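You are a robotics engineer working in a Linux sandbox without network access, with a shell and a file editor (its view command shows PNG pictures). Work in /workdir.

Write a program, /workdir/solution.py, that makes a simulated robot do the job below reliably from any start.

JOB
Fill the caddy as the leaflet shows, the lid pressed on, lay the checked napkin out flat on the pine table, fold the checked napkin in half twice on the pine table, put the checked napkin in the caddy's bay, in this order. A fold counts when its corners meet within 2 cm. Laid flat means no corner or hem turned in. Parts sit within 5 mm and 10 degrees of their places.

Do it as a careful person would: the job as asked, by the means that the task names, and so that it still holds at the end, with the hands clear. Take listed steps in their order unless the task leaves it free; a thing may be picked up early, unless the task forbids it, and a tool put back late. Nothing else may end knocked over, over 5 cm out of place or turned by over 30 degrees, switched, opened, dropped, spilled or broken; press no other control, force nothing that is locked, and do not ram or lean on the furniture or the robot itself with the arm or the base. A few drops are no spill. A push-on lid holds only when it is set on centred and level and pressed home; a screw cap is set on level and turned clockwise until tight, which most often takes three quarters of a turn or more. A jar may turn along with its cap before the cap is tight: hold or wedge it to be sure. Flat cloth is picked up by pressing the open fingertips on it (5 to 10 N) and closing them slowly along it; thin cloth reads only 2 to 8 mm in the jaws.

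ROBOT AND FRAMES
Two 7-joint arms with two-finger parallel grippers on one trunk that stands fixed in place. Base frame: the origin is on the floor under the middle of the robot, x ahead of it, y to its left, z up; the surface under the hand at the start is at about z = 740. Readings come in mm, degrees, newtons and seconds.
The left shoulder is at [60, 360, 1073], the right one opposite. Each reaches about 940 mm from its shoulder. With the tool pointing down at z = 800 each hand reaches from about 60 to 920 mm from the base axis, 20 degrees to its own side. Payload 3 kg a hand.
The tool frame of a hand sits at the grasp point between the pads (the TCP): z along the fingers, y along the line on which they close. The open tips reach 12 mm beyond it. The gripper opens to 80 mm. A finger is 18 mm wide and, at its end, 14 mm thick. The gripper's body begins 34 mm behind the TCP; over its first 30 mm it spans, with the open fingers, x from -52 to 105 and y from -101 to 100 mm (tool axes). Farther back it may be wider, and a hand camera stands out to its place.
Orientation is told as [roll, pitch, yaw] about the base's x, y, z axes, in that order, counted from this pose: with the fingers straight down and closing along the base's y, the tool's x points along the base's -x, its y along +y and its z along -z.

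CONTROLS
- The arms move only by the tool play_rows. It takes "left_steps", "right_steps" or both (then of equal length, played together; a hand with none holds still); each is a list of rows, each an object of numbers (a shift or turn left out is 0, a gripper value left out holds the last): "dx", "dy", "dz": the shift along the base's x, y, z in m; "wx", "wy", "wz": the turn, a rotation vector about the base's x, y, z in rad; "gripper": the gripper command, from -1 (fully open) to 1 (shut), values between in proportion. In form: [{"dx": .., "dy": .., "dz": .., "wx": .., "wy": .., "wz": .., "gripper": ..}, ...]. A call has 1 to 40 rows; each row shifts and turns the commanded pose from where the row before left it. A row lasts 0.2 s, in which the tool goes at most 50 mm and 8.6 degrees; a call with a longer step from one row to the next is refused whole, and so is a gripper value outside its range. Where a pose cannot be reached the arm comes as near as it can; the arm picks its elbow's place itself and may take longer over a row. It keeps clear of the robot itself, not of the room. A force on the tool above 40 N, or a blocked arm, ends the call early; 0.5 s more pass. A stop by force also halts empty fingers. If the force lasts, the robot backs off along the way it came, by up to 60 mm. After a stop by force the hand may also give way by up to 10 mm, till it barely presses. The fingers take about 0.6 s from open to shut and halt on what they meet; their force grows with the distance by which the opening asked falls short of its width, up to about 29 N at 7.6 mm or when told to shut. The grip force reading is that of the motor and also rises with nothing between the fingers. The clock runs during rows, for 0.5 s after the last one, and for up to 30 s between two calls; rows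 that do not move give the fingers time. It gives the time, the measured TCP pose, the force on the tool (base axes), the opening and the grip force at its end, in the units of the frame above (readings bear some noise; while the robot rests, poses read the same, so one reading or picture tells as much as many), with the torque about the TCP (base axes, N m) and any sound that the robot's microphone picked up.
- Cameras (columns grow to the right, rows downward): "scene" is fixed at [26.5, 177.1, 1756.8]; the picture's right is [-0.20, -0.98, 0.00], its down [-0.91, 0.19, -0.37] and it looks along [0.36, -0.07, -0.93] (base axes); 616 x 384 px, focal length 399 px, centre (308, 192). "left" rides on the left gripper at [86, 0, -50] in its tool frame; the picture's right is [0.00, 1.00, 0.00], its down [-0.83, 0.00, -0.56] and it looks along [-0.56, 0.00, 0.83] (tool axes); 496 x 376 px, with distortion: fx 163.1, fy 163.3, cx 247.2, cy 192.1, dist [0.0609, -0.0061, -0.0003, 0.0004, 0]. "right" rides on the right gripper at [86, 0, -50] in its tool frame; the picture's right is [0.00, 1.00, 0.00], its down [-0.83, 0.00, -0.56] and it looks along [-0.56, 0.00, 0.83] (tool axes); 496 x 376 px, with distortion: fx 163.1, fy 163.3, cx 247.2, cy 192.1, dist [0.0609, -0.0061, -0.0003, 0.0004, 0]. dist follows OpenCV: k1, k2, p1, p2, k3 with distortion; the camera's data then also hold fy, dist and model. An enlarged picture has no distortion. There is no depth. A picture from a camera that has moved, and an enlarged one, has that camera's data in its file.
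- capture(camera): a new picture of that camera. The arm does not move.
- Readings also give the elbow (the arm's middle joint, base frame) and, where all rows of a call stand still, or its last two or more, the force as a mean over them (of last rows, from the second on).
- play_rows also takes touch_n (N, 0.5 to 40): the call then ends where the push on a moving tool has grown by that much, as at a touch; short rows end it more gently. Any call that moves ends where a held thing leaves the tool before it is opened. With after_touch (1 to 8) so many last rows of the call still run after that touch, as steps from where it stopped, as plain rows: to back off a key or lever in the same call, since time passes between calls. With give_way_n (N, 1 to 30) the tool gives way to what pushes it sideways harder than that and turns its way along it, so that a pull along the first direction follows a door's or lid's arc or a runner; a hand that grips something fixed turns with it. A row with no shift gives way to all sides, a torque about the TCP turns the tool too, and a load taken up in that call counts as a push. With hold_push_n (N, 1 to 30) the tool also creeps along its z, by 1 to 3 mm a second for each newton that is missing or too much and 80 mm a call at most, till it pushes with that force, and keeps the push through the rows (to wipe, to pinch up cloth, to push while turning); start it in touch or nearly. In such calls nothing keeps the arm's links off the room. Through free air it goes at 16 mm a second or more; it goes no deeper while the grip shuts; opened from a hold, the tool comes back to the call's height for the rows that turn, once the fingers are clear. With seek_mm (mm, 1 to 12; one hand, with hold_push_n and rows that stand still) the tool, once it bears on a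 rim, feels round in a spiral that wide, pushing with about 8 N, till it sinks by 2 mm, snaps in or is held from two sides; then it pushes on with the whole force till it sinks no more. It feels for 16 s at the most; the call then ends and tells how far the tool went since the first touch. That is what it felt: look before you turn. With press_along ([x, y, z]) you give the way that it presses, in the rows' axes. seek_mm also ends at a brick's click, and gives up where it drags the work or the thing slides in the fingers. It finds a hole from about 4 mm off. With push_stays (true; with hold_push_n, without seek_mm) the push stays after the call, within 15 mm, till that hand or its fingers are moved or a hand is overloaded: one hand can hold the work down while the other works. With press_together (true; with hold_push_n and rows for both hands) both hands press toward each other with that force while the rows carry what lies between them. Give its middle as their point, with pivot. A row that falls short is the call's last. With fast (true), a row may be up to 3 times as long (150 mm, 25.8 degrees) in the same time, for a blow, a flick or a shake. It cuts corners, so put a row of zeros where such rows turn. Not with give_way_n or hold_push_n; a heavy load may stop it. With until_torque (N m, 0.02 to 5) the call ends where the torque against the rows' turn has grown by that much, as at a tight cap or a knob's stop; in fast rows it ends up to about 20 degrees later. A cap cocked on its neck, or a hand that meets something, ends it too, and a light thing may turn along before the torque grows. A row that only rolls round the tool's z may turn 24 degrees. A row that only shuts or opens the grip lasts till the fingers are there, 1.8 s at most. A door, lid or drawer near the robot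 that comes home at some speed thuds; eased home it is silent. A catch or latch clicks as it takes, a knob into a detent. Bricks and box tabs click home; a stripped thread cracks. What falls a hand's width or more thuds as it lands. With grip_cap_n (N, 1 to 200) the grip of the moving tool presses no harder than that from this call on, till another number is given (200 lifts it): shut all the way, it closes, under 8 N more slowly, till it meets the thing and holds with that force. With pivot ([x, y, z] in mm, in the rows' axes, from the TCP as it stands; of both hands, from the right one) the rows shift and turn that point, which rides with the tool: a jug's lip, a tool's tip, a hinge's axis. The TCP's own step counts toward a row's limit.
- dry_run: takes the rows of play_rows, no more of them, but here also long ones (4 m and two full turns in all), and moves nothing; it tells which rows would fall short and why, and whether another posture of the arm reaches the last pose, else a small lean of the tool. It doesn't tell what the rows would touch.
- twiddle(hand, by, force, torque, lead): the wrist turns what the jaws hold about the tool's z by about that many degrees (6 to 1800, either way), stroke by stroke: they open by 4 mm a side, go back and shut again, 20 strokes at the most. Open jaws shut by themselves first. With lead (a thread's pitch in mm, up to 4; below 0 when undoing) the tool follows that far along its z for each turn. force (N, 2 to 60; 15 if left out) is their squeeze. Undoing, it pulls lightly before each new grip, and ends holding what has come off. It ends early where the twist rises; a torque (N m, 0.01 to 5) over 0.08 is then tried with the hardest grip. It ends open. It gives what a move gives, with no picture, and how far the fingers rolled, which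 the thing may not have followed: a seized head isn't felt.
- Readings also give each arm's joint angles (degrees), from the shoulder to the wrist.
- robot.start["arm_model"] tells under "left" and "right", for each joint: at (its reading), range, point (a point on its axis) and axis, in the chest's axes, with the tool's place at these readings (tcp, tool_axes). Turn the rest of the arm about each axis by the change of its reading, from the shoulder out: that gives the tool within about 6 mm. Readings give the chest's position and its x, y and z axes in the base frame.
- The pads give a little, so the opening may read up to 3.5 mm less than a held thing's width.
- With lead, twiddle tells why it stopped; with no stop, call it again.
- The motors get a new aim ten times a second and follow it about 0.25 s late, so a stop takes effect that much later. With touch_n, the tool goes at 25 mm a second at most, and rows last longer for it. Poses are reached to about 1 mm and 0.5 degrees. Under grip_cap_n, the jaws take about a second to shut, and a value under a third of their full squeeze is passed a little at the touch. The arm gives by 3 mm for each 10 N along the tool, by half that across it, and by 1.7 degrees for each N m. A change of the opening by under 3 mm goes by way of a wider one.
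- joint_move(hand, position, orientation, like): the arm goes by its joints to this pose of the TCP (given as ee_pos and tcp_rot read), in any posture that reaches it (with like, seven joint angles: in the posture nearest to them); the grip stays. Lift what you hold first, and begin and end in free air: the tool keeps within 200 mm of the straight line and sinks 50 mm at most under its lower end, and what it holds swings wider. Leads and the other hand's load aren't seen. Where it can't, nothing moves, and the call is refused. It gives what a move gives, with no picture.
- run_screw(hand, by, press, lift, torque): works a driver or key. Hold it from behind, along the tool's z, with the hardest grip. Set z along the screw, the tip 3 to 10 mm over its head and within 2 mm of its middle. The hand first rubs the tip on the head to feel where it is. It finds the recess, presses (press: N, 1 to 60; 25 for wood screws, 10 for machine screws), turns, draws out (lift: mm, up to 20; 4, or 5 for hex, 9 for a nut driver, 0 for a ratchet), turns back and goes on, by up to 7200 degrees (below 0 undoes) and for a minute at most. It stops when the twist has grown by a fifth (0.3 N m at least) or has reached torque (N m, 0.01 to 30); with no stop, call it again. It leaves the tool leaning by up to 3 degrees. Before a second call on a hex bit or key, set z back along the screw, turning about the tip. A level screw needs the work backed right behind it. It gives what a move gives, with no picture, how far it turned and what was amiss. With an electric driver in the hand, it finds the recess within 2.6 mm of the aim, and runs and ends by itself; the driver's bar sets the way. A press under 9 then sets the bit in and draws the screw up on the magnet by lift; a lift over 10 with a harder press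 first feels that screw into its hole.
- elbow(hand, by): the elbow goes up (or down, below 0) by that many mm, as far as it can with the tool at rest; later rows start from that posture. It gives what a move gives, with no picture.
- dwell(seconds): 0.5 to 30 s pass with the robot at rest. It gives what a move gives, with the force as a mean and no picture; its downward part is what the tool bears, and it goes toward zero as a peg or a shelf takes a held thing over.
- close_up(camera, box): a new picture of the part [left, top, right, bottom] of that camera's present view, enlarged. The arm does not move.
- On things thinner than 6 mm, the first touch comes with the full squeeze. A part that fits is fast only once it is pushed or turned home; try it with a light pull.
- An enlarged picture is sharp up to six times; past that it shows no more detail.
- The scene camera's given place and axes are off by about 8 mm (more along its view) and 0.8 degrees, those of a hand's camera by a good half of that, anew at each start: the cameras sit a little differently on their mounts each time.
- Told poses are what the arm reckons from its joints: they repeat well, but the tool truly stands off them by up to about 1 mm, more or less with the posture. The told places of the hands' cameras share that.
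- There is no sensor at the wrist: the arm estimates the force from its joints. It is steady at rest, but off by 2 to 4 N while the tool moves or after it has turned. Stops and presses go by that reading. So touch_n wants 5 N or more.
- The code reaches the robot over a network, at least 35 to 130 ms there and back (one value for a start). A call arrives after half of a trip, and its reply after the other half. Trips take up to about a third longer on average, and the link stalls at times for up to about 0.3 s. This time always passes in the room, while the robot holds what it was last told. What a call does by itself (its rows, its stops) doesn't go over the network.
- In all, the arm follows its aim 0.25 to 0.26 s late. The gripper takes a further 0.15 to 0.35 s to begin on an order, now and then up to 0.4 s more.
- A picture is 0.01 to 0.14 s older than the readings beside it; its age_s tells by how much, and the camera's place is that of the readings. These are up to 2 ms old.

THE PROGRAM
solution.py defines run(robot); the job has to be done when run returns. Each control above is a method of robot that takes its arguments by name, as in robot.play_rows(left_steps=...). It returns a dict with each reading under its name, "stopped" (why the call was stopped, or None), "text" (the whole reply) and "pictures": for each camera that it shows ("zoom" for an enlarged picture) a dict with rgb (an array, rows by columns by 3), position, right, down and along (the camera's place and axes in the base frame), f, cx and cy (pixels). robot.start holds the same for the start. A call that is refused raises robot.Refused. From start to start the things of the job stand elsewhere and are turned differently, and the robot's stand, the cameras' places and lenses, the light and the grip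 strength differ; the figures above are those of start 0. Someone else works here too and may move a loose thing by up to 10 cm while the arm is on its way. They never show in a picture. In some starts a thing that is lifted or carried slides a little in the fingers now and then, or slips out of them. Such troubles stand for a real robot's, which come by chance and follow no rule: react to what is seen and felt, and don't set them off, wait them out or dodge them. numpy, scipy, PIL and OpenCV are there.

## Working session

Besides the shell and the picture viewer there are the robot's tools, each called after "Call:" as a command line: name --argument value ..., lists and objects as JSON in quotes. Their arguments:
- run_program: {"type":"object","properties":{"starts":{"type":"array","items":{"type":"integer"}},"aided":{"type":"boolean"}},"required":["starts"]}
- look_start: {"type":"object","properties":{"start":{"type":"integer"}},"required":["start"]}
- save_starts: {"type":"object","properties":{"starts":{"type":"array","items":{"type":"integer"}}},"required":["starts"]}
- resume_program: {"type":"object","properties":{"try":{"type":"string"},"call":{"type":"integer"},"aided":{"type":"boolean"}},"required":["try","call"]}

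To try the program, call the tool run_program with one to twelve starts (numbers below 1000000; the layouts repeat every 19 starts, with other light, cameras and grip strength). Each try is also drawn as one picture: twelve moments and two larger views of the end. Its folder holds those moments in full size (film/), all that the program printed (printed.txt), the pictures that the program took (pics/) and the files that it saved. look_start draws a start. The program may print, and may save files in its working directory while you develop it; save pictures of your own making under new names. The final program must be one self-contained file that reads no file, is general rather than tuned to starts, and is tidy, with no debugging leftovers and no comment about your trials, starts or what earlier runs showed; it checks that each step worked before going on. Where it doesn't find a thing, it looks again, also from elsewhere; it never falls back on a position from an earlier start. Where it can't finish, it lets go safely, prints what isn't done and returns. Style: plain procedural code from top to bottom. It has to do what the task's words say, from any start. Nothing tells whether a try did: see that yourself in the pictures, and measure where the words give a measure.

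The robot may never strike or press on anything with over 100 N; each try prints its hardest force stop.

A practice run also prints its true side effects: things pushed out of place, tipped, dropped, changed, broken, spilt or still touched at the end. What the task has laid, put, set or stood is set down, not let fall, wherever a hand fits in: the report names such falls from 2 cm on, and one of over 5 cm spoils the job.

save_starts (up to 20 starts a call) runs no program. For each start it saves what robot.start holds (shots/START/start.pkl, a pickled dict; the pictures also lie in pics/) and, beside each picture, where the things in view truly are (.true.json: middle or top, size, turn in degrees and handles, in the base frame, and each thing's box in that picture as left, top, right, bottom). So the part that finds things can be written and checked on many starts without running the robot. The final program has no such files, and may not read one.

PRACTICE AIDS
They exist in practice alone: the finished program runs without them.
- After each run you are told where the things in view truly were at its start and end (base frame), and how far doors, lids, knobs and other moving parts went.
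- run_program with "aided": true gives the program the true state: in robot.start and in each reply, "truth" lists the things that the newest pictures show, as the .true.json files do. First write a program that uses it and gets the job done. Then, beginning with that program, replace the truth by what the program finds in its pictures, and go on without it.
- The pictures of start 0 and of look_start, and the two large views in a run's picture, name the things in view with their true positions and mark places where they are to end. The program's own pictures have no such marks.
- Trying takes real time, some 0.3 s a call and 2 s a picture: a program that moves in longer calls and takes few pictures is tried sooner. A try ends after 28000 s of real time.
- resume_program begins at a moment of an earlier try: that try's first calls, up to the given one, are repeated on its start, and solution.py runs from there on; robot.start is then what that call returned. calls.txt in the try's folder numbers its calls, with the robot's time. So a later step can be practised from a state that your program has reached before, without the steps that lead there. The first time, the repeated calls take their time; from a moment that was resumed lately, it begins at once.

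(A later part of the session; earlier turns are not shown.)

```bash
cd /workdir && for s in 1000 1001 1002 1003 1004 1006 1007 1008 1009 1010; do echo == $s; grep -v '  #[0-9]' runs/069_start$s/log.txt | awk '/FOLDED 2/{p=1} p&&/QUAD|in bay|TRUE|pinch|DONE/{print substr($0,1,230)} /pairs/{p=0}' | head -22; done
```

```text
== 1000
 570.2 QUAD [[482.0,160.0],[482.0,320.0],[641.0,332.0],[651.0,163.0]] [160.0,159.0,170.0,169.0] [8.0,1.0,6.0,14.0] 14.32 0.26 weave 0.79
 576.2 TRUE bay [] None None
 578.1 TRUE look [] None None
 592.1 pinch 2.0 flat 558
 606.0 TRUE look [] None None
 993.1 QUAD [[479.0,176.0],[486.0,339.0],[644.0,339.0],[641.0,167.0]] [163.0,158.0,172.0,162.0] [5.0,4.0,1.0,7.0] 7.34 0.26 weave 0.93
1018.8 TRUE look [] None None
1018.8 QUAD [[562.0,187.0],[559.0,346.0],[729.0,349.0],[722.0,186.0]] [159.0,170.0,164.0,160.0] [3.0,0.0,8.0,4.0] 8.33 0.26 weave 0.92
1029.9 pinch 2.0 flat 549
1029.9 TRUE taken [] None None
1039.3 TRUE bay [] None None
1039.3 in bay 109.42 [12.46,12.74]
1039.3 QUAD [[522.0,-91.0],[474.0,70.0],[649.0,101.0],[673.0,-64.0]] [168.0,177.0,166.0,153.0] [12.0,18.0,1.0,5.0] 17.82 0.26 weave 0.24
1044.2 TRUE bay [] None None
1058.3 pinch 1.7 flat 697
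1073.7 TRUE look [] None None
1588.8 QUAD [[489.0,156.0],[482.0,318.0],[641.0,328.0],[651.0,169.0]] [163.0,160.0,159.0,163.0] [6.0,1.0,2.0,2.0] 5.53 0.25 weave 0.87
1612.2 TRUE look [] None None
1612.2 QUAD [[560.0,187.0],[559.0,349.0],[718.0,349.0],[722.0,187.0]] [162.0,160.0,162.0,161.0] [1.0,2.0,2.0,5.0] 4.71 0.25 weave 0.9
1623.2 pinch 2.4 flat 547
1623.2 TRUE taken [] None None
1637.0 TRUE bay [] None None
== 1001
 633.8 QUAD [[452.0,230.0],[447.0,392.0],[608.0,395.0],[618.0,234.0]] [162.0,161.0,162.0,166.0] [2.0,2.0,3.0,9.0] 9.37 0.26 weave 0.82
 658.8 TRUE look [] None None
 658.8 QUAD [[460.0,238.0],[465.0,400.0],[626.0,402.0],[622.0,235.0]] [162.0,161.0,167.0,161.0] [2.0,3.0,10.0,1.0] 9.51 0.26 weave 0.9
 670.1 pinch 4.2 flat 438
 670.1 TRUE taken [] None None
 683.9 TRUE bay [] None None
 683.9 in bay 102.53 [2.67,7.18]
 683.9 QUAD [[423.0,-47.0],[392.0,111.0],[553.0,145.0],[581.0,-21.0]] [161.0,165.0,169.0,161.0] [5.0,4.0,9.0,2.0] 8.94 0.26 weave 0.78
 683.9 DONE
== 1002
 552.4 QUAD [[482.0,138.0],[475.0,298.0],[630.0,313.0],[643.0,154.0]] [161.0,156.0,159.0,162.0] [3.0,2.0,5.0,5.0] 5.24 0.25 weave 0.55
 557.0 TRUE bay [] None None
 559.2 TRUE look [] None None
 578.5 pinch 1.8 flat 551
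 591.7 TRUE look [] None None
== 1003
 526.9 QUAD [[451.0,158.0],[463.0,321.0],[631.0,305.0],[619.0,149.0]] [163.0,169.0,157.0,168.0] [1.0,2.0,3.0,7.0] 7.36 0.26 weave 0.68
 531.9 TRUE bay [] None None
 534.0 TRUE look [] None None
 548.4 pinch 3.2 flat 544
 561.2 TRUE look [] None None
 817.2 QUAD [[438.0,147.0],[442.0,311.0],[605.0,311.0],[602.0,149.0]] [164.0,164.0,162.0,164.0] [6.0,3.0,13.0,15.0] 14.56 0.26 weave 0.01
 822.1 TRUE bay [] None None
 824.3 TRUE look [] None None
 839.9 pinch 2.0 flat 539
 853.1 TRUE look [] None None
== 1004
 422.5 QUAD [[420.0,29.0],[425.0,189.0],[587.0,186.0],[581.0,25.0]] [159.0,162.0,161.0,160.0] [3.0,1.0,3.0,4.0] 3.6 0.25 weave 0.5
 427.6 TRUE bay [] None None
 429.6 TRUE look [] None None
 445.5 pinch 1.6 flat 577
 459.6 TRUE look [] None None
 811.1 QUAD [[419.0,51.0],[447.0,215.0],[601.0,191.0],[576.0,27.0]] [166.0,157.0,166.0,159.0] [3.0,5.0,3.0,5.0] 5.45 0.25 weave 0.54
 816.0 TRUE bay [] None None
 818.2 TRUE look [] None None
 838.4 pinch 1.9 flat 575
 852.3 TRUE look [] None None
== 1006
 843.5 QUAD [[434.0,59.0],[432.0,222.0],[594.0,218.0],[594.0,62.0]] [162.0,162.0,156.0,160.0] [1.0,1.0,2.0,3.0] 3.33 0.25 weave 0.88
 866.7 TRUE look [] None None
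 866.7 QUAD [[517.0,71.0],[519.0,233.0],[677.0,233.0],[677.0,71.0]] [162.0,157.0,162.0,160.0] [1.0,4.0,4.0,0.0] 4.2 0.25 weave 0.88
 878.4 pinch 2.6 flat 556
 878.4 TRUE taken [] None None
 888.6 TRUE bay [] None None
 888.6 in bay 98.51 [-1.16,7.36]
 888.6 QUAD [[473.0,-214.0],[449.0,-57.0],[606.0,-32.0],[630.0,-194.0]] [159.0,159.0,164.0,158.0] [6.0,2.0,3.0,1.0] 5.78 0.25 weave 0.87
 888.6 DONE
== 1007
1104.3 QUAD [[458.0,176.0],[443.0,336.0],[602.0,355.0],[623.0,185.0]] [161.0,161.0,171.0,165.0] [2.0,1.0,4.0,11.0] 10.91 0.26 weave 0.92
1110.2 TRUE bay [] None None
1112.4 TRUE look [] None None
1126.0 pinch 1.9 flat 516
1139.3 TRUE look [] None None
== 1008
 429.4 QUAD [[426.0,91.0],[421.0,251.0],[589.0,256.0],[583.0,91.0]] [160.0,168.0,165.0,157.0] [1.0,1.0,12.0,6.0] 12.4 0.26 weave 0.76
 434.1 TRUE bay [] None None
 436.9 TRUE look [] None None
 454.2 pinch 1.8 flat 547
 467.3 TRUE look [] None None
 772.9 QUAD [[423.0,79.0],[423.0,239.0],[582.0,236.0],[586.0,79.0]] [160.0,159.0,157.0,163.0] [1.0,1.0,3.0,3.0] 3.02 0.25 weave 0.91
 795.9 TRUE look [] None None
 795.9 QUAD [[515.0,92.0],[519.0,254.0],[678.0,254.0],[674.0,90.0]] [162.0,159.0,164.0,158.0] [2.0,2.0,2.0,2.0] 3.07 0.25 weave 0.91
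 808.5 pinch 3.8 flat 544
 808.5 TRUE taken [] None None
 818.0 TRUE bay [] None None
 818.0 in bay 94.47 [-0.84,4.15]
 818.0 QUAD [[477.0,-193.0],[446.0,-43.0],[603.0,-9.0],[631.0,-176.0]] [154.0,160.0,170.0,154.0] [3.0,4.0,1.0,6.0] 6.11 0.25 weave 0.29
 818.0 DONE
== 1009
 805.4 QUAD [[466.0,135.0],[476.0,297.0],[633.0,284.0],[628.0,123.0]] [162.0,158.0,161.0,162.0] [2.0,3.0,3.0,8.0] 8.32 0.25 weave 0.75
 828.5 TRUE look [] None None
 828.5 QUAD [[563.0,139.0],[572.0,299.0],[730.0,297.0],[723.0,134.0]] [161.0,158.0,164.0,160.0] [2.0,2.0,8.0,2.0] 8.31 0.25 weave 0.72
 839.6 pinch 2.2 flat 567
 839.6 TRUE taken [] None None
 849.2 TRUE bay [] None None
 849.2 in bay 105.57 [10.31,13.33]
 849.2 QUAD [[523.0,-140.0],[488.0,26.0],[648.0,50.0],[675.0,-114.0]] [169.0,162.0,166.0,154.0] [12.0,11.0,2.0,2.0] 12.25 0.25 weave 0.19
 849.2 DONE
== 1010
1055.5 QUAD [[411.0,71.0],[415.0,235.0],[576.0,227.0],[571.0,70.0]] [164.0,161.0,157.0,159.0] [2.0,2.0,1.0,3.0] 2.58 0.25 weave 0.86
1079.1 TRUE look [] None None
1079.1 QUAD [[465.0,94.0],[465.0,255.0],[625.0,255.0],[626.0,94.0]] [161.0,160.0,161.0,161.0] [0.0,1.0,3.0,2.0] 2.75 0.25 weave 0.68
1090.8 pinch 2.4 flat 499
1090.8 TRUE taken [] None None
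1104.5 TRUE bay [] None None
1104.5 in bay 104.03 [0.21,11.11]
1104.5 QUAD [[413.0,-188.0],[394.0,-31.0],[555.0,-10.0],[576.0,-180.0]] [158.0,162.0,171.0,163.0] [9.0,0.0,7.0,6.0] 8.88 0.26 weave 0.01
1108.6 TRUE bay [] None None
1123.2 pinch 2.0 flat 697
1138.6 TRUE look [] None None
```

```bash
cd /workdir && grep -v '  #[0-9]' runs/069_start1005/log.txt | cut -c1-200 | head -150
```

```text
   2.7 spot caddy [544.0,-84.4,90.0] 0.69
  11.8 calibrated right [545.37,-88.04,91.58] 0.9 [-0.09,3.08,-2.09,-0.02,0.17,0.74]
  24.4 calibrated left [546.59,-87.75,90.47] 0.91 [0.52,-1.05,0.92,-0.28,-0.11,-0.23]
  29.4    elbow left [22.0,-40.0,-47.0,148.0,-31.0,66.0,7.0] [-66.0, 477.0, 1350.9]
  37.2    cand pot [350.35,-138.34,754.04] [0.0,0.0,1.0] 0.79
  37.2    cand salt [350.63,30.6,752.68] [0.0,0.0,1.0] 0.72
  37.2    cand lid [327.23,-268.72,751.76] [0.0,0.0,1.0] 0.7
  37.2    cand pepper [320.33,-44.63,753.14] [0.0,0.0,1.0] 0.63
  37.2    cand lid [348.4,-139.74,774.59] [-0.43,-0.43,0.8] 0.62
  37.2    cand chili [370.47,101.9,742.28] [0.0,0.0,1.0] 0.62
  37.2    cand salt [366.9,130.32,748.89] [0.06,-0.5,0.86] 0.61
  37.2    cand pot [327.49,-145.13,762.98] [0.97,0.24,0.07] 0.55
  37.2    cand pot [365.78,-138.02,764.93] [-0.97,-0.1,0.21] 0.54
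  37.2    cand salt [334.33,-47.85,755.47] [-0.24,0.05,0.97] 0.54
  37.2    cand pot [343.83,-118.2,772.8] [0.15,-0.98,0.15] 0.52
  37.2    cand pepper [370.76,101.44,739.62] [0.0,0.0,1.0] 0.37
  37.2    cand pepper [350.6,30.56,752.67] [0.0,0.0,1.0] 0.31
  37.2    cand chili [350.67,30.52,752.76] [0.0,0.0,1.0] 0.31
  37.2    cand chili [320.45,-44.55,753.09] [0.0,0.0,1.0] 0.3
  37.2    cand salt [308.47,-251.67,775.34] [0.0,0.0,1.0] 0.27
  37.2 survey pot [350.35,-138.34,754.04] [0.0,0.0,1.0]
  37.2 survey salt [350.63,30.6,752.68] [0.0,0.0,1.0]
  37.2 survey lid [327.23,-268.72,751.76] [0.0,0.0,1.0]
  37.2 survey pepper [320.33,-44.63,753.14] [0.0,0.0,1.0]
  37.2 survey chili [370.47,101.9,742.28] [0.0,0.0,1.0]
  56.5 inspect salt [352.14,32.53,752.15] [0.0,0.0,1.0] 0.85
  56.5    is salt [0.85,0.36,0.35]
  56.5    hold right 0.33 [0.0,0.0,-1.0]
  59.4    still 0.87
  59.4 final salt [351.7,32.54,752.49] [0.0,0.0,1.0] 0.86
  64.5    hold right 0.41 [-0.0,-0.0,-1.0]
  68.5 confirm [-1.04,-0.65,1.0] 0.55
  68.5 grip salt 0.54 0.59 [0.89,-0.26,-3.08] [0.04,0.0,0.0]
  72.4 lowered salt [0.79,-0.01,0.49]
  75.4    is salt [0.85,0.39,0.39]
  80.8 inspect pepper [321.22,-42.48,752.21] [0.0,0.0,1.0] 0.78
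  80.8    is pepper [0.49,0.79,0.38]
  80.8    hold right 0.06 [0.0,0.0,-1.0]
  83.6    still 0.73
  83.6 final pepper [321.27,-42.45,752.35] [0.0,0.0,1.0] 0.76
  89.2    hold right 0.26 [0.0,0.0,-1.0]
  93.2 confirm [0.18,0.49,0.12] 0.76
  93.2 grip pepper 0.47 0.59 [2.08,0.34,-6.33] [0.1,0.0,0.01]
 101.0 lowered pepper [-1.51,-1.2,6.98]
 102.0    hold right 0.26 [-0.1,-0.03,-0.99]
 104.0 confirm [0.1,-0.44,-0.18] 0.76
 104.0 grip pepper 0.6 0.58 [-0.34,-0.24,1.78] [-0.05,0.0,-0.0]
 125.2 lowered pepper [0.31,1.7,6.86]
 126.2    hold right 0.27 [-0.1,-0.03,-0.99]
 128.2 confirm [4.61,1.24,0.46] 0.79
 128.2 grip pepper 0.49 0.56 [-3.4,-0.62,0.14] [0.05,0.0,0.01]
 148.8 lowered pepper [1.51,-0.09,23.06]
 149.8    hold right 0.31 [-0.09,-0.05,-0.99]
 155.9 lowered pepper [-0.59,-0.27,7.16]
 163.8 inspect pepper [554.18,-38.7,746.73] [0.0,0.0,1.0] 0.45
 163.8    is pepper [0.74,0.46,0.36]
 166.9 confirm [0.84,0.52,0.05] 0.95
 178.4    cand lid [326.51,-267.25,748.89] [0.04,-0.26,0.96] 0.8
 178.4    cand pot [350.3,-139.66,755.29] [0.0,0.0,1.0] 0.79
 178.4    cand chili [370.4,102.14,740.71] [0.0,0.0,1.0] 0.66
 178.4    cand lid [348.87,-140.91,773.22] [-0.47,-0.41,0.78] 0.62
 178.4    cand pot [327.54,-145.34,765.07] [0.97,0.24,0.1] 0.56
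 178.4    cand pot [367.16,-137.3,771.32] [-0.97,-0.12,0.21] 0.54
 178.4    cand pepper [620.05,-197.85,750.41] [0.27,0.03,0.96] 0.44
 178.4    cand pot [334.02,-250.95,761.87] [-0.36,-0.92,0.17] 0.44
 178.4    cand pepper [370.82,101.67,739.36] [0.0,0.0,1.0] 0.37
 178.4    cand pepper [805.87,-55.32,742.43] [-0.29,-0.11,0.95] 0.25
 178.4    cand pepper [552.99,-38.57,745.49] [0.0,0.0,1.0] 0.24
 178.4 survey lid [326.51,-267.25,748.89] [0.04,-0.26,0.96]
 178.4 survey pot [350.3,-139.66,755.29] [0.0,0.0,1.0]
 178.4 survey chili [370.4,102.14,740.71] [0.0,0.0,1.0]
 195.8 inspect pepper [615.14,-192.86,744.23] [0.31,-0.02,0.95] 0.45
 195.8    is pepper [0.3,0.48,0.23]
 195.8    hold right 14.7 [-0.31,0.02,-0.95]
 199.4    still 0.54
 199.4 final pepper [614.69,-192.79,743.86] [0.32,-0.02,0.95] 0.46
 204.5    hold right 0.26 [0.01,0.0,-1.0]
 207.3 confirm [-0.71,0.35,0.11] 0.77
 207.3 grip pepper 0.21 0.46 [5.44,0.55,-14.22] [0.18,0.0,0.01]
 228.0 lowered pepper [1.57,-2.6,23.27]
 229.0    hold right 6.16 [-0.16,-0.06,-0.99]
 231.4 confirm [1.39,5.09,0.84] 0.81
 231.4 grip pepper 0.18 0.38 [19.88,-0.59,0.26] [-0.25,0.0,-0.01]
 251.9 lowered pepper [-0.45,1.46,29.89]
 252.9    hold right 0.21 [0.08,0.03,-1.0]
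 254.9 confirm [0.55,-0.65,0.01] 0.72
 254.9 grip pepper 0.3 0.36 [2.91,0.24,-3.03] [0.01,0.0,-0.0]
 275.2 lowered pepper [-0.57,0.38,23.44]
 276.2    hold right 0.35 [0.07,0.04,-1.0]
 282.4 lowered pepper [-0.41,-0.23,7.74]
 296.8 inspect pepper [552.89,-34.36,745.82] [0.0,0.0,1.0] 0.6
 296.8    is pepper [0.49,0.61,0.33]
 296.8    hold left 0.13 [0.0,0.0,-1.0]
 299.8    still 0.77
 299.8 final pepper [552.81,-34.29,745.96] [0.0,0.0,1.0] 0.66
 310.9 confirm [0.44,0.43,-0.03] 1.0
 324.5    cand pot [350.27,-138.62,754.68] [0.0,0.0,1.0] 0.79
 324.5    cand lid [327.74,-269.13,751.3] [0.0,0.0,1.0] 0.7
 324.5    cand chili [370.24,102.02,742.34] [0.0,0.0,1.0] 0.66
 324.5    cand lid [348.51,-140.82,773.7] [-0.46,-0.38,0.8] 0.61
 324.5    cand pot [327.16,-143.85,772.02] [0.97,0.21,0.08] 0.56
 324.5    cand pot [367.24,-137.2,772.1] [-0.97,-0.1,0.21] 0.54
 324.5    cand pot [332.44,-250.41,760.86] [-0.32,-0.93,0.17] 0.44
 324.5    cand pepper [370.61,101.47,740.59] [0.0,0.0,1.0] 0.37
 324.5    cand pepper [810.23,-41.32,745.12] [-0.37,-0.35,0.86] 0.25
 324.5    cand pepper [585.23,-17.65,746.38] [0.0,0.0,1.0] 0.22
 324.5    cand pepper [549.42,-34.83,745.1] [0.0,0.0,1.0] 0.19
 324.5 survey pot [350.27,-138.62,754.68] [0.0,0.0,1.0]
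 324.5 survey lid [327.74,-269.13,751.3] [0.0,0.0,1.0]
 324.5 survey chili [370.24,102.02,742.34] [0.0,0.0,1.0]
 347.2 inspect pepper [581.11,-195.71,749.56] [0.41,0.22,0.89] 0.14
 347.2    is pepper [0.06,0.15,0.06]
 354.4 confirm [0.19,0.41,0.0] 1.0
 365.7    cand pot [350.21,-138.87,754.42] [0.0,0.0,1.0] 0.8
 365.7    cand lid [326.56,-267.36,748.74] [0.04,-0.24,0.97] 0.76
 365.7    cand chili [370.11,102.06,741.36] [0.0,0.0,1.0] 0.65
 365.7    cand lid [349.63,-141.18,774.98] [-0.61,-0.24,0.76] 0.62
 365.7    cand pot [327.67,-146.13,767.8] [0.96,0.26,0.1] 0.57
 365.7    cand pot [367.35,-137.22,771.51] [-0.97,-0.11,0.22] 0.55
 365.7    cand pot [334.27,-250.66,761.47] [-0.36,-0.91,0.18] 0.46
 365.7    cand pepper [363.9,96.04,740.89] [0.13,0.09,0.99] 0.37
 365.7    cand pepper [549.5,-34.9,745.16] [0.0,0.0,1.0] 0.31
 365.7    cand pepper [808.34,-41.12,745.52] [-0.32,-0.35,0.88] 0.25
 365.7    cand pepper [584.64,-17.5,746.19] [0.0,0.0,1.0] 0.22
 365.7 survey pot [350.21,-138.87,754.42] [0.0,0.0,1.0]
 365.7 survey lid [326.56,-267.36,748.74] [0.04,-0.24,0.97]
 365.7 survey chili [370.11,102.06,741.36] [0.0,0.0,1.0]
 365.7 survey pepper [549.5,-34.9,745.16] [0.0,0.0,1.0]
 387.1 inspect pepper [552.37,-34.33,745.77] [0.0,0.0,1.0] 0.61
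 387.1    is pepper [0.48,0.61,0.33]
 387.1    hold left 0.13 [0.0,0.0,-1.0]
 390.4    elbow left [-104.0,-41.0,139.0,107.0,37.0,46.0,-24.0] [172.0, 125.9, 1271.1]
 391.6    still 0.72
 391.6 final pepper [552.36,-34.26,745.77] [0.0,0.0,1.0] 0.64
 399.4    joint move left [400.0,540.0,1050.0]
 406.4 confirm [-0.29,0.01,0.06] 1.0
 418.2    cand pot [349.96,-139.26,752.9] [0.0,0.0,1.0] 0.78
 418.2    cand lid [327.68,-269.13,751.81] [0.0,0.0,1.0] 0.69
 418.2    cand chili [370.03,101.94,742.15] [0.0,0.0,1.0] 0.64
 418.2    cand lid [350.5,-139.33,780.59] [-0.62,0.3,0.73] 0.62
 418.2    cand pot [367.07,-137.26,771.11] [-0.97,-0.11,0.21] 0.55
 418.2    cand pot [366.87,-137.46,769.87] [-0.97,-0.1,0.22] 0.54
 418.2    cand pot [333.12,-250.68,759.95] [-0.34,-0.92,0.18] 0.45
 418.2    cand pepper [370.1,101.69,737.77] [0.0,0.0,1.0] 0.37
 418.2    cand pepper [809.1,-36.6,745.99] [-0.32,-0.42,0.85] 0.26
 418.2    cand pepper [586.11,-18.14,746.17] [0.0,0.0,1.0] 0.23
 418.2    cand pepper [550.01,-34.98,745.59] [0.0,0.0,1.0] 0.19
 418.2 survey pot [349.96,-139.26,752.9] [0.0,0.0,1.0]
 418.2 survey lid [327.68,-269.13,751.81] [0.0,0.0,1.0]
 418.2 survey chili [370.03,101.94,742.15] [0.0,0.0,1.0]
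```

```bash
cd /workdir && sed -n 305,418p f/80_napkin.py; cat f/05_debug.py
```

```text
        slants = wrap(corner['inward'] - way - 25 * sense), wrap(other['inward'] - way - 155 * sense)
        if abs(walked[at] - NAPKIN) < 45 and tuple(second['dyed']) == (first['dyed'][1], 1 - first['dyed'][0]) and np.abs(slants).max() < 60:
            ends.append((other, other['score'] - abs(walked[at] - NAPKIN) / 200, chords[at] / walked[at]))
    at = np.argmax((chords - 0.7 * np.maximum(0, walked - NAPKIN + 20)) * (np.abs(walked - NAPKIN + 40) < 55))
    straight = chords[at] / max(walked[at], 1)
    passed = any(off_points(points[4:max(4, at - 4)], other['tip']).min(initial=99) < 12 for other in corners if other['score'] > 0.7)
    ends.append((stand_in(cloth, points[at], heading(corner['tip'] - points[at]) - 30 * sense),
                 0.3 * straight * (1 + straight ** 8) * (1 - 0.8 * passed), straight))
    return max(ends, key=lambda end: end[1])


def hem_pairs(cloth, corners):
    """Hems that could be taken by their ends, the best first: (merit, where the hem lies, its ends by hand).

    A near hem can be taken as it is, a far one if it is straight; for any other the napkin has to be turned."""
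    pairs = []
    for corner in corners + [stand_in(cloth, near_left_end(cloth), -50)]:
        for sense in (1, -1):
            other, sure, straight = hem_end(cloth, corner, sense, corners)
            first, second = (corner, other)[::sense]
            way = heading(second['tip'] - first['tip'])
            side = 'near' if -150 < way < -30 else 'far' if -15 < way < 135 and straight > 0.9 else 'other'
            if side != 'other' or min(corner['score'], other['score']) > 0.7:
                pair = dict(zip(HANDS, (second, first) if side == 'far' else (first, second)))
                beyond = sum(max(0, np.linalg.norm(pair[hand]['tip'] - SHOULDER[hand]) - 820) for hand in HANDS) * (side != 'other')
                merit = max(corner['score'], 0.45) ** 2 * sure * {'near': 1, 'far': 1.5, 'other': 0.6}[side] / (1 + beyond / 60)
                pairs.append((merit, side, pair))
    return sorted(pairs, key=lambda pair: -pair[0])


def hem_edges(pair, far):
    """The edges at which the hands scoop up the ends of a hem."""
    ends, edges = {hand: pair[hand].get('edge', pair[hand]['tip']) for hand in HANDS}, {}
    for hand in HANDS:
        along = heading(ends['left'] - ends['right']) if far or 'edge' in pair[hand] else pair[hand]['inward'] + 90 + 45 * SIDE[hand]
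        edges[hand] = (ends[hand] - 14 * SIDE[hand] * toward(along), toward(along + (90 if far else -90)), along - 90 - 90 * SIDE[hand])
    return edges


def hand_bodies(grips):
    return {hand: at_height(point, PRESS_HEIGHT + 4) + np.concatenate(hand_points(42)) @ turned.T for hand, (point, turned) in grips.items()}


def crowded(grips):
    """Whether the hands would be in each other's way."""
    bodies = hand_bodies(grips)
    return np.linalg.norm(bodies['left'][:, None] - bodies['right'], axis=-1).min() < 40 or (grips['left'][0] - grips['right'][0])[1] < 110


def bring_in_reach(pair, grips, far, cramped=False):
    """Drag one of the corners to where both hands can take them side by side; tells whether that was needed."""
    work, tips, bodies = work_corner(), {hand: grips[hand][0] for hand in HANDS}, hand_bodies(grips)
    for hand, other in (('right', 'left'), ('left', 'right')):
        blocked = clearance(bodies[hand][bodies[hand][:, 2] > TABLE + 10]) < 2
        tip_reach, wrist_reach = off_points([tips[hand], tips[hand] - 210 * grips[hand][1][:2, 2]], SHOULDER[hand])
        if (blocked or hand == 'left' and (cramped or not far and crowded(grips)) or tips[hand][0] < state['near'] - 30
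                or np.linalg.norm(tips[hand] - SHOULDER[other]) < 280 or not 297 < tip_reach < 815 or wrist_reach > 789):
            spots = floor_grid((state['near'] + 45, work[1] - 20), work + (340, 480), 10.0).reshape(-1, 2)
            costs = off_points(spots, tips[hand]) + 9 * np.maximum(0, np.abs(off_points(spots, SHOULDER[hand]) - 545) - 220)
            costs += 9 * np.maximum(0, 330 - off_points(spots, SHOULDER[other])) + 5 * blocked * np.maximum(0, 60 - (spots - tips[hand])[:, 1])
            if hand == 'left':
                costs += 5 * np.maximum(0, 280 - off_points(spots, tips[other])) + 5 * np.maximum(0, 220 - (spots - tips[other])[:, 1])
            start = pair[hand]['tip'] + 24 * toward(pair[hand]['inward'])
            make_room_for('left')
            log('drag', hand, tips[hand], spots[np.argmin(costs)], blocked)  #D
            drag(start, start + spots[np.argmin(costs)] - tips[hand])
            return True
    return False


def draw_nearer(cloth, tip):
    """Draw the mostly open napkin toward the right shoulder if that hand barely reaches this point; tells whether that was needed."""
    way, reach = unit(SHOULDER['right'] - tip), np.linalg.norm(SHOULDER['right'] - tip)
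    room = np.array([state['near'] - 50, work_corner()[1] - 40]) - cloth['outline'].min(0)
    shift = np.maximum(1.3 * (reach - 715) * way, np.minimum(room, 0))
    if cloth['share'] < 0.6 or reach < 750 or shift @ way < 20:
        return False
    start = cloth['middle'] + 70 * unit(shift)
    log('nearer', reach, shift)  #D
    drag(start, start + shift)
    state['napkin'] = cloth['middle'] + shift
    return True


def turn_hem_near(cloth, pair):
    """Turn the napkin under the left hand's open fingertips, so that this hem comes to lie toward the robot."""
    angle = np.clip(wrap(90 - heading(pair['left']['tip'] - pair['right']['tip'])), -120, 120)
    grips, place = {'left': (cloth['middle'], tool(-30 - angle / 2))}, work_corner() + NAPKIN / 2 + 20
    if hover(grips) and press_on(grips, 80):
        move('left', at_height(place, position('left')[2]), tool(-30 + angle / 2), step=8, spin=4)
        state['napkin'] = place
    withdraw(grips)


def lift_and_spread(cloth, pair, far):
    """Take a hem by its ends, across their tips or else by scooping, and spread the napkin; tells whether that was done."""
    scoop, edges = far or crowded(corner_grips(pair)), hem_edges(pair, far)
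    grips = edge_grips(edges, 22) if scoop else corner_grips(pair)
    if draw_nearer(cloth, grips['right'][0]) or bring_in_reach(pair, grips, far):
        return False
    if not hover(grips) and bring_in_reach(pair, grips, far, cramped=True):
        return False
    if edges_lie_still(cloth, edges, 50) and pinch_edges(edges, 22, method=pinch_in_turn) if scoop else take_corners(cloth, pair):
        spread(scoop)
        return True
    release(HANDS)
    return False


def spread(scooped):
    """Lift the napkin by the held ends of a hem, draw that straight, and lay the napkin down from far to near."""
    work = work_corner()

    def both(x, z, half, tilt=0):
import time  #D
def log(*a):  #D
    with open('log.txt', 'a') as f: print('%6.1f' % state['reading']['t'], *[str(np.round(np.array(x, float), 2).tolist()).replace(' ', '') if isinstance(x, (np.ndarray, float, np.floating)) else x for x in a], file=f)  #D
def note(control, reply):  #D
    state['n'] = state.get('n', 0) + 1  #D
    if 'truth' in reply: state.setdefault('truth', {}).update({t['name']: t for t in reply['truth']})  #D
    if control == 'dry_run':  #D
        if any('fall short' in k for k in reply): log('   dry', reply['text'][:200].replace('\n', ' '))  #D
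    elif 'left_ee_pos' in reply and control != 'close_up':  #D
        extra = {k: v for k, v in reply.items() if not k.startswith(('left_', 'right_', 'chest')) and 'joints allow' not in k and k not in ('t', 'text', 'pictures', 'truth', 'stopped')}  #D
        s = ' '.join('%s%s%s F%s g%s' % (h[0].upper(), reply[h + '_ee_pos'], reply[h + '_tcp_rot'], reply[h + '_contact_force'], '%s j%d,%d,%d' % (reply[h + '_finger_gap'], *reply[h + '_joint angles'][:3])) for h in ('left', 'right') if np.abs(np.subtract(state.get('was' + h, 0), reply[h + '_ee_pos'] + [reply[h + '_finger_gap']])).max() > 0.9)  #D
        for h in ('left', 'right'): state['was' + h] = reply[h + '_ee_pos'] + [reply[h + '_finger_gap']]  #D
        log('   #%d' % state['n'], s.replace(', ', ','), (reply['stopped'] or '').split(';')[0].replace('stopped in ', '').replace('the force on the tool', 'force')[:90], extra or '', *[l for l in reply['text'].split('\n') if l.startswith('heard')])  #D
def keep(tag, **data):  #D
    import pickle; state['kept'] = state.get('kept', 0) + 1  #D
    def slim(x): return {k: slim(v) for k, v in x.items() if k != 'colour'} if isinstance(x, dict) else [slim(v) for v in x] if isinstance(x, list) else x  #D
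    pickle.dump(slim(dict(data, state={k: v for k, v in state.items() if k not in ('robot', 'reading')})), open('k%02d_%s.pkl' % (state['kept'], tag), 'wb'))  #D
def cloth_log(tag):  #D
    n = state.get('truth', {}).get('checked napkin', {})  #D
    log('TRUE', tag, str(np.array(n.get('own_corners', [])).astype(int).tolist()).replace(', ', ','), n.get('lies_open'), n.get('top_z'))  #D
def peek(tag):  #D
    call('close_up', camera='left', box=[60, 60, 436, 345]); cloth_log(tag); log(opening('left'), opening('right'))  #D
```

```bash
cd /workdir && ls runs/069_start1005 | head -30; awk '$1>=86 && $1<=160' runs/069_start1005/log.txt | cut -c1-210 | head -90
```

```text
calls.txt
film
film.png
k01_cal.pkl
k02_cal.pkl
k03_survey.pkl
k04_insp.pkl
k05_fin.pkl
k06_re.pkl
k07_held.pkl
k08_insp.pkl
k09_fin.pkl
k10_re.pkl
k11_held.pkl
k12_re.pkl
k13_held.pkl
k14_re.pkl
k15_held.pkl
k16_insp.pkl
k17_re.pkl
k18_survey.pkl
k19_insp.pkl
k20_fin.pkl
k21_re.pkl
k22_held.pkl
k23_re.pkl
k24_held.pkl
k25_re.pkl
k26_held.pkl
k27_insp.pkl
  87.3    #57 R[320.5,-42.5,802.2][0.2,-0.1,49.7] F[-0.1,-0.6,0.6] g53.6 j37,13,10  
  89.2    #58 R[320.5,-42.6,802.3][0.2,-0.1,49.7] F[0.0,-0.6,1.1] g31.4 j37,13,10  
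  89.2    hold right 0.26 [0.0,0.0,-1.0]
  90.7    #60 R[320.8,-42.7,872.3][0.2,0.0,49.7] F[0.2,-0.6,-2.8] g31.4 j34,0,15  
  93.2    #61 R[576.3,-198.9,872.0][0.0,-0.2,20.0] F[-2.2,-0.4,-2.2] g31.4 j17,16,0  
  93.2 confirm [0.18,0.49,0.12] 0.76
  93.2 grip pepper 0.47 0.59 [2.08,0.34,-6.33] [0.1,0.0,0.01]
  94.6    #64 R[578.4,-197.6,819.7][-0.1,-0.2,20.0] F[-0.5,0.0,-0.6] g31.4 j17,23,0  
  95.4    #65 R[578.3,-197.7,818.5][0.0,-0.2,20.0] F[-1.0,-0.3,-1.9] g31.4 j17,24,0  
  96.6    #66 R[578.8,-197.7,812.5][-0.1,-0.3,20.0] F[0.9,-0.4,1.9] g31.4 j17,25,0 row 1 (right hand): force changed by as much as was asked {'stopped in row 1 (right hand)': "the force on the tool changed by a
 101.0    #67 R[576.8,-199.1,796.6][0.1,0.1,20.1] F[0.0,-0.3,1.3] g31.4 j16,27,0 row 5 (right hand): it sank and bears again, or is held from two sides {'the right tool went since the first touch': [-1.3, -1.4,
 101.0 lowered pepper [-1.51,-1.2,6.98]
 102.0    #68 R[576.4,-199.2,825.9][0.2,0.1,20.1] F[0.6,-0.4,-2.3] g31.4 j16,22,0  
 102.0    hold right 0.26 [-0.1,-0.03,-0.99]
 103.2    #70 R[576.7,-199.1,872.6][0.2,0.1,20.1] F[1.9,0.3,-2.8] g31.4 j16,16,0  
 104.0    #71 R[582.4,-196.5,871.7][-0.2,5.7,20.1] F[0.2,-1.4,-0.1] g31.4 j17,19,0  
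 104.0 confirm [0.1,-0.44,-0.18] 0.76
 104.0 grip pepper 0.6 0.58 [-0.34,-0.24,1.78] [-0.05,0.0,-0.0]
 105.6    #74 R[583.1,-196.4,820.0][0.0,6.0,20.1] F[-0.6,0.3,-0.9] g31.4 j16,26,0  
 106.5    #75 R[581.7,-196.9,817.3][0.2,5.6,19.7] F[0.6,0.1,0.0] g31.4 j16,26,0  
 108.2    #76 R[581.6,-197.0,797.5][0.2,5.8,19.8] F[-1.1,0.2,-0.7] g31.4 j16,28,0 row 1 (right hand): force changed by as much as was asked {'stopped in row 1 (right hand)': "the force on the tool changed by as
 125.2    #77 R[582.6,-195.2,796.1][-0.2,5.5,18.9] F[-1.0,-0.8,1.9] g31.4 j17,28,0  {'the right tool went since the first touch': [0.4, 1.6, -1.2]}
 125.2 lowered pepper [0.31,1.7,6.86]
 126.2    #78 R[581.3,-195.6,823.0][0.0,5.9,19.9] F[-0.2,0.0,-3.5] g31.4 j16,25,0  
 126.2    hold right 0.27 [-0.1,-0.03,-0.99]
 127.4    #80 R[580.7,-195.6,873.1][0.0,5.9,19.9] F[0.1,0.7,-3.3] g31.4 j16,19,1  
 128.2    #81 R[582.8,-197.1,871.0][0.0,5.9,19.9] F[-0.3,1.4,0.7] g31.4 j16,19,1  
 128.2 confirm [4.61,1.24,0.46] 0.79
 128.2 grip pepper 0.49 0.56 [-3.4,-0.62,0.14] [0.05,0.0,0.01]
 129.6    #84 R[588.4,-195.2,819.8][0.0,5.9,19.9] F[0.1,0.0,-1.5] g31.4 j16,26,1  
 130.5    #85 R[587.5,-195.0,818.1][-0.2,5.5,20.4] F[-0.6,-0.1,-0.9] g31.4 j16,26,1  
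 131.7    #86 R[587.9,-194.9,812.5][-0.1,5.7,20.2] F[2.1,0.7,0.4] g31.4 j16,27,1 row 1 (right hand): force changed by as much as was asked {'stopped in row 1 (right hand)': "the force on the tool changed by as 
 148.8    #87 R[589.3,-195.5,812.3][0.3,5.3,20.3] F[0.1,2.9,5.9] g31.4 j15,27,1  {'the right tool went since the first touch': [1.1, -0.6, 0.0]}
 148.8 lowered pepper [1.51,-0.09,23.06]
 149.8    #88 R[588.4,-196.4,839.0][-0.1,5.5,20.3] F[1.6,1.0,-2.2] g31.4 j15,24,1  
 149.8    hold right 0.31 [-0.09,-0.05,-0.99]
 150.9    #90 R[588.1,-196.2,871.8][-0.1,5.5,20.3] F[2.2,1.4,-1.8] g31.4 j15,20,1  
 152.6    #91 R[554.6,-38.7,872.2][0.0,5.8,29.9] F[1.2,-1.3,-0.5] g31.4 j25,25,7  
 154.0    #92 R[554.9,-38.0,803.6][0.1,5.8,29.9] F[0.0,0.7,0.7] g31.4 j26,33,6  
 154.8    #93 R[553.5,-38.9,802.3][0.1,5.8,29.9] F[1.2,0.5,-0.4] g31.4 j26,33,6  
 155.9    #94 R[553.7,-38.7,796.4][0.1,5.8,29.9] F[0.3,-0.9,0.8] g31.4 j26,34,6 row 1 (right hand): force changed by as much as was asked {'stopped in row 1 (right hand)': "the force on the tool changed by as m
 155.9 lowered pepper [-0.59,-0.27,7.16]
 157.1    #95 R[553.7,-38.7,796.4][0.1,5.8,29.9] F[0.8,-0.3,-0.4] g42.4 j26,34,6  
 159.2    #96 R[557.9,-36.5,868.4][0.4,6.0,29.9] F[-0.7,0.1,-1.9] g80.0 j25,26,7  
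```

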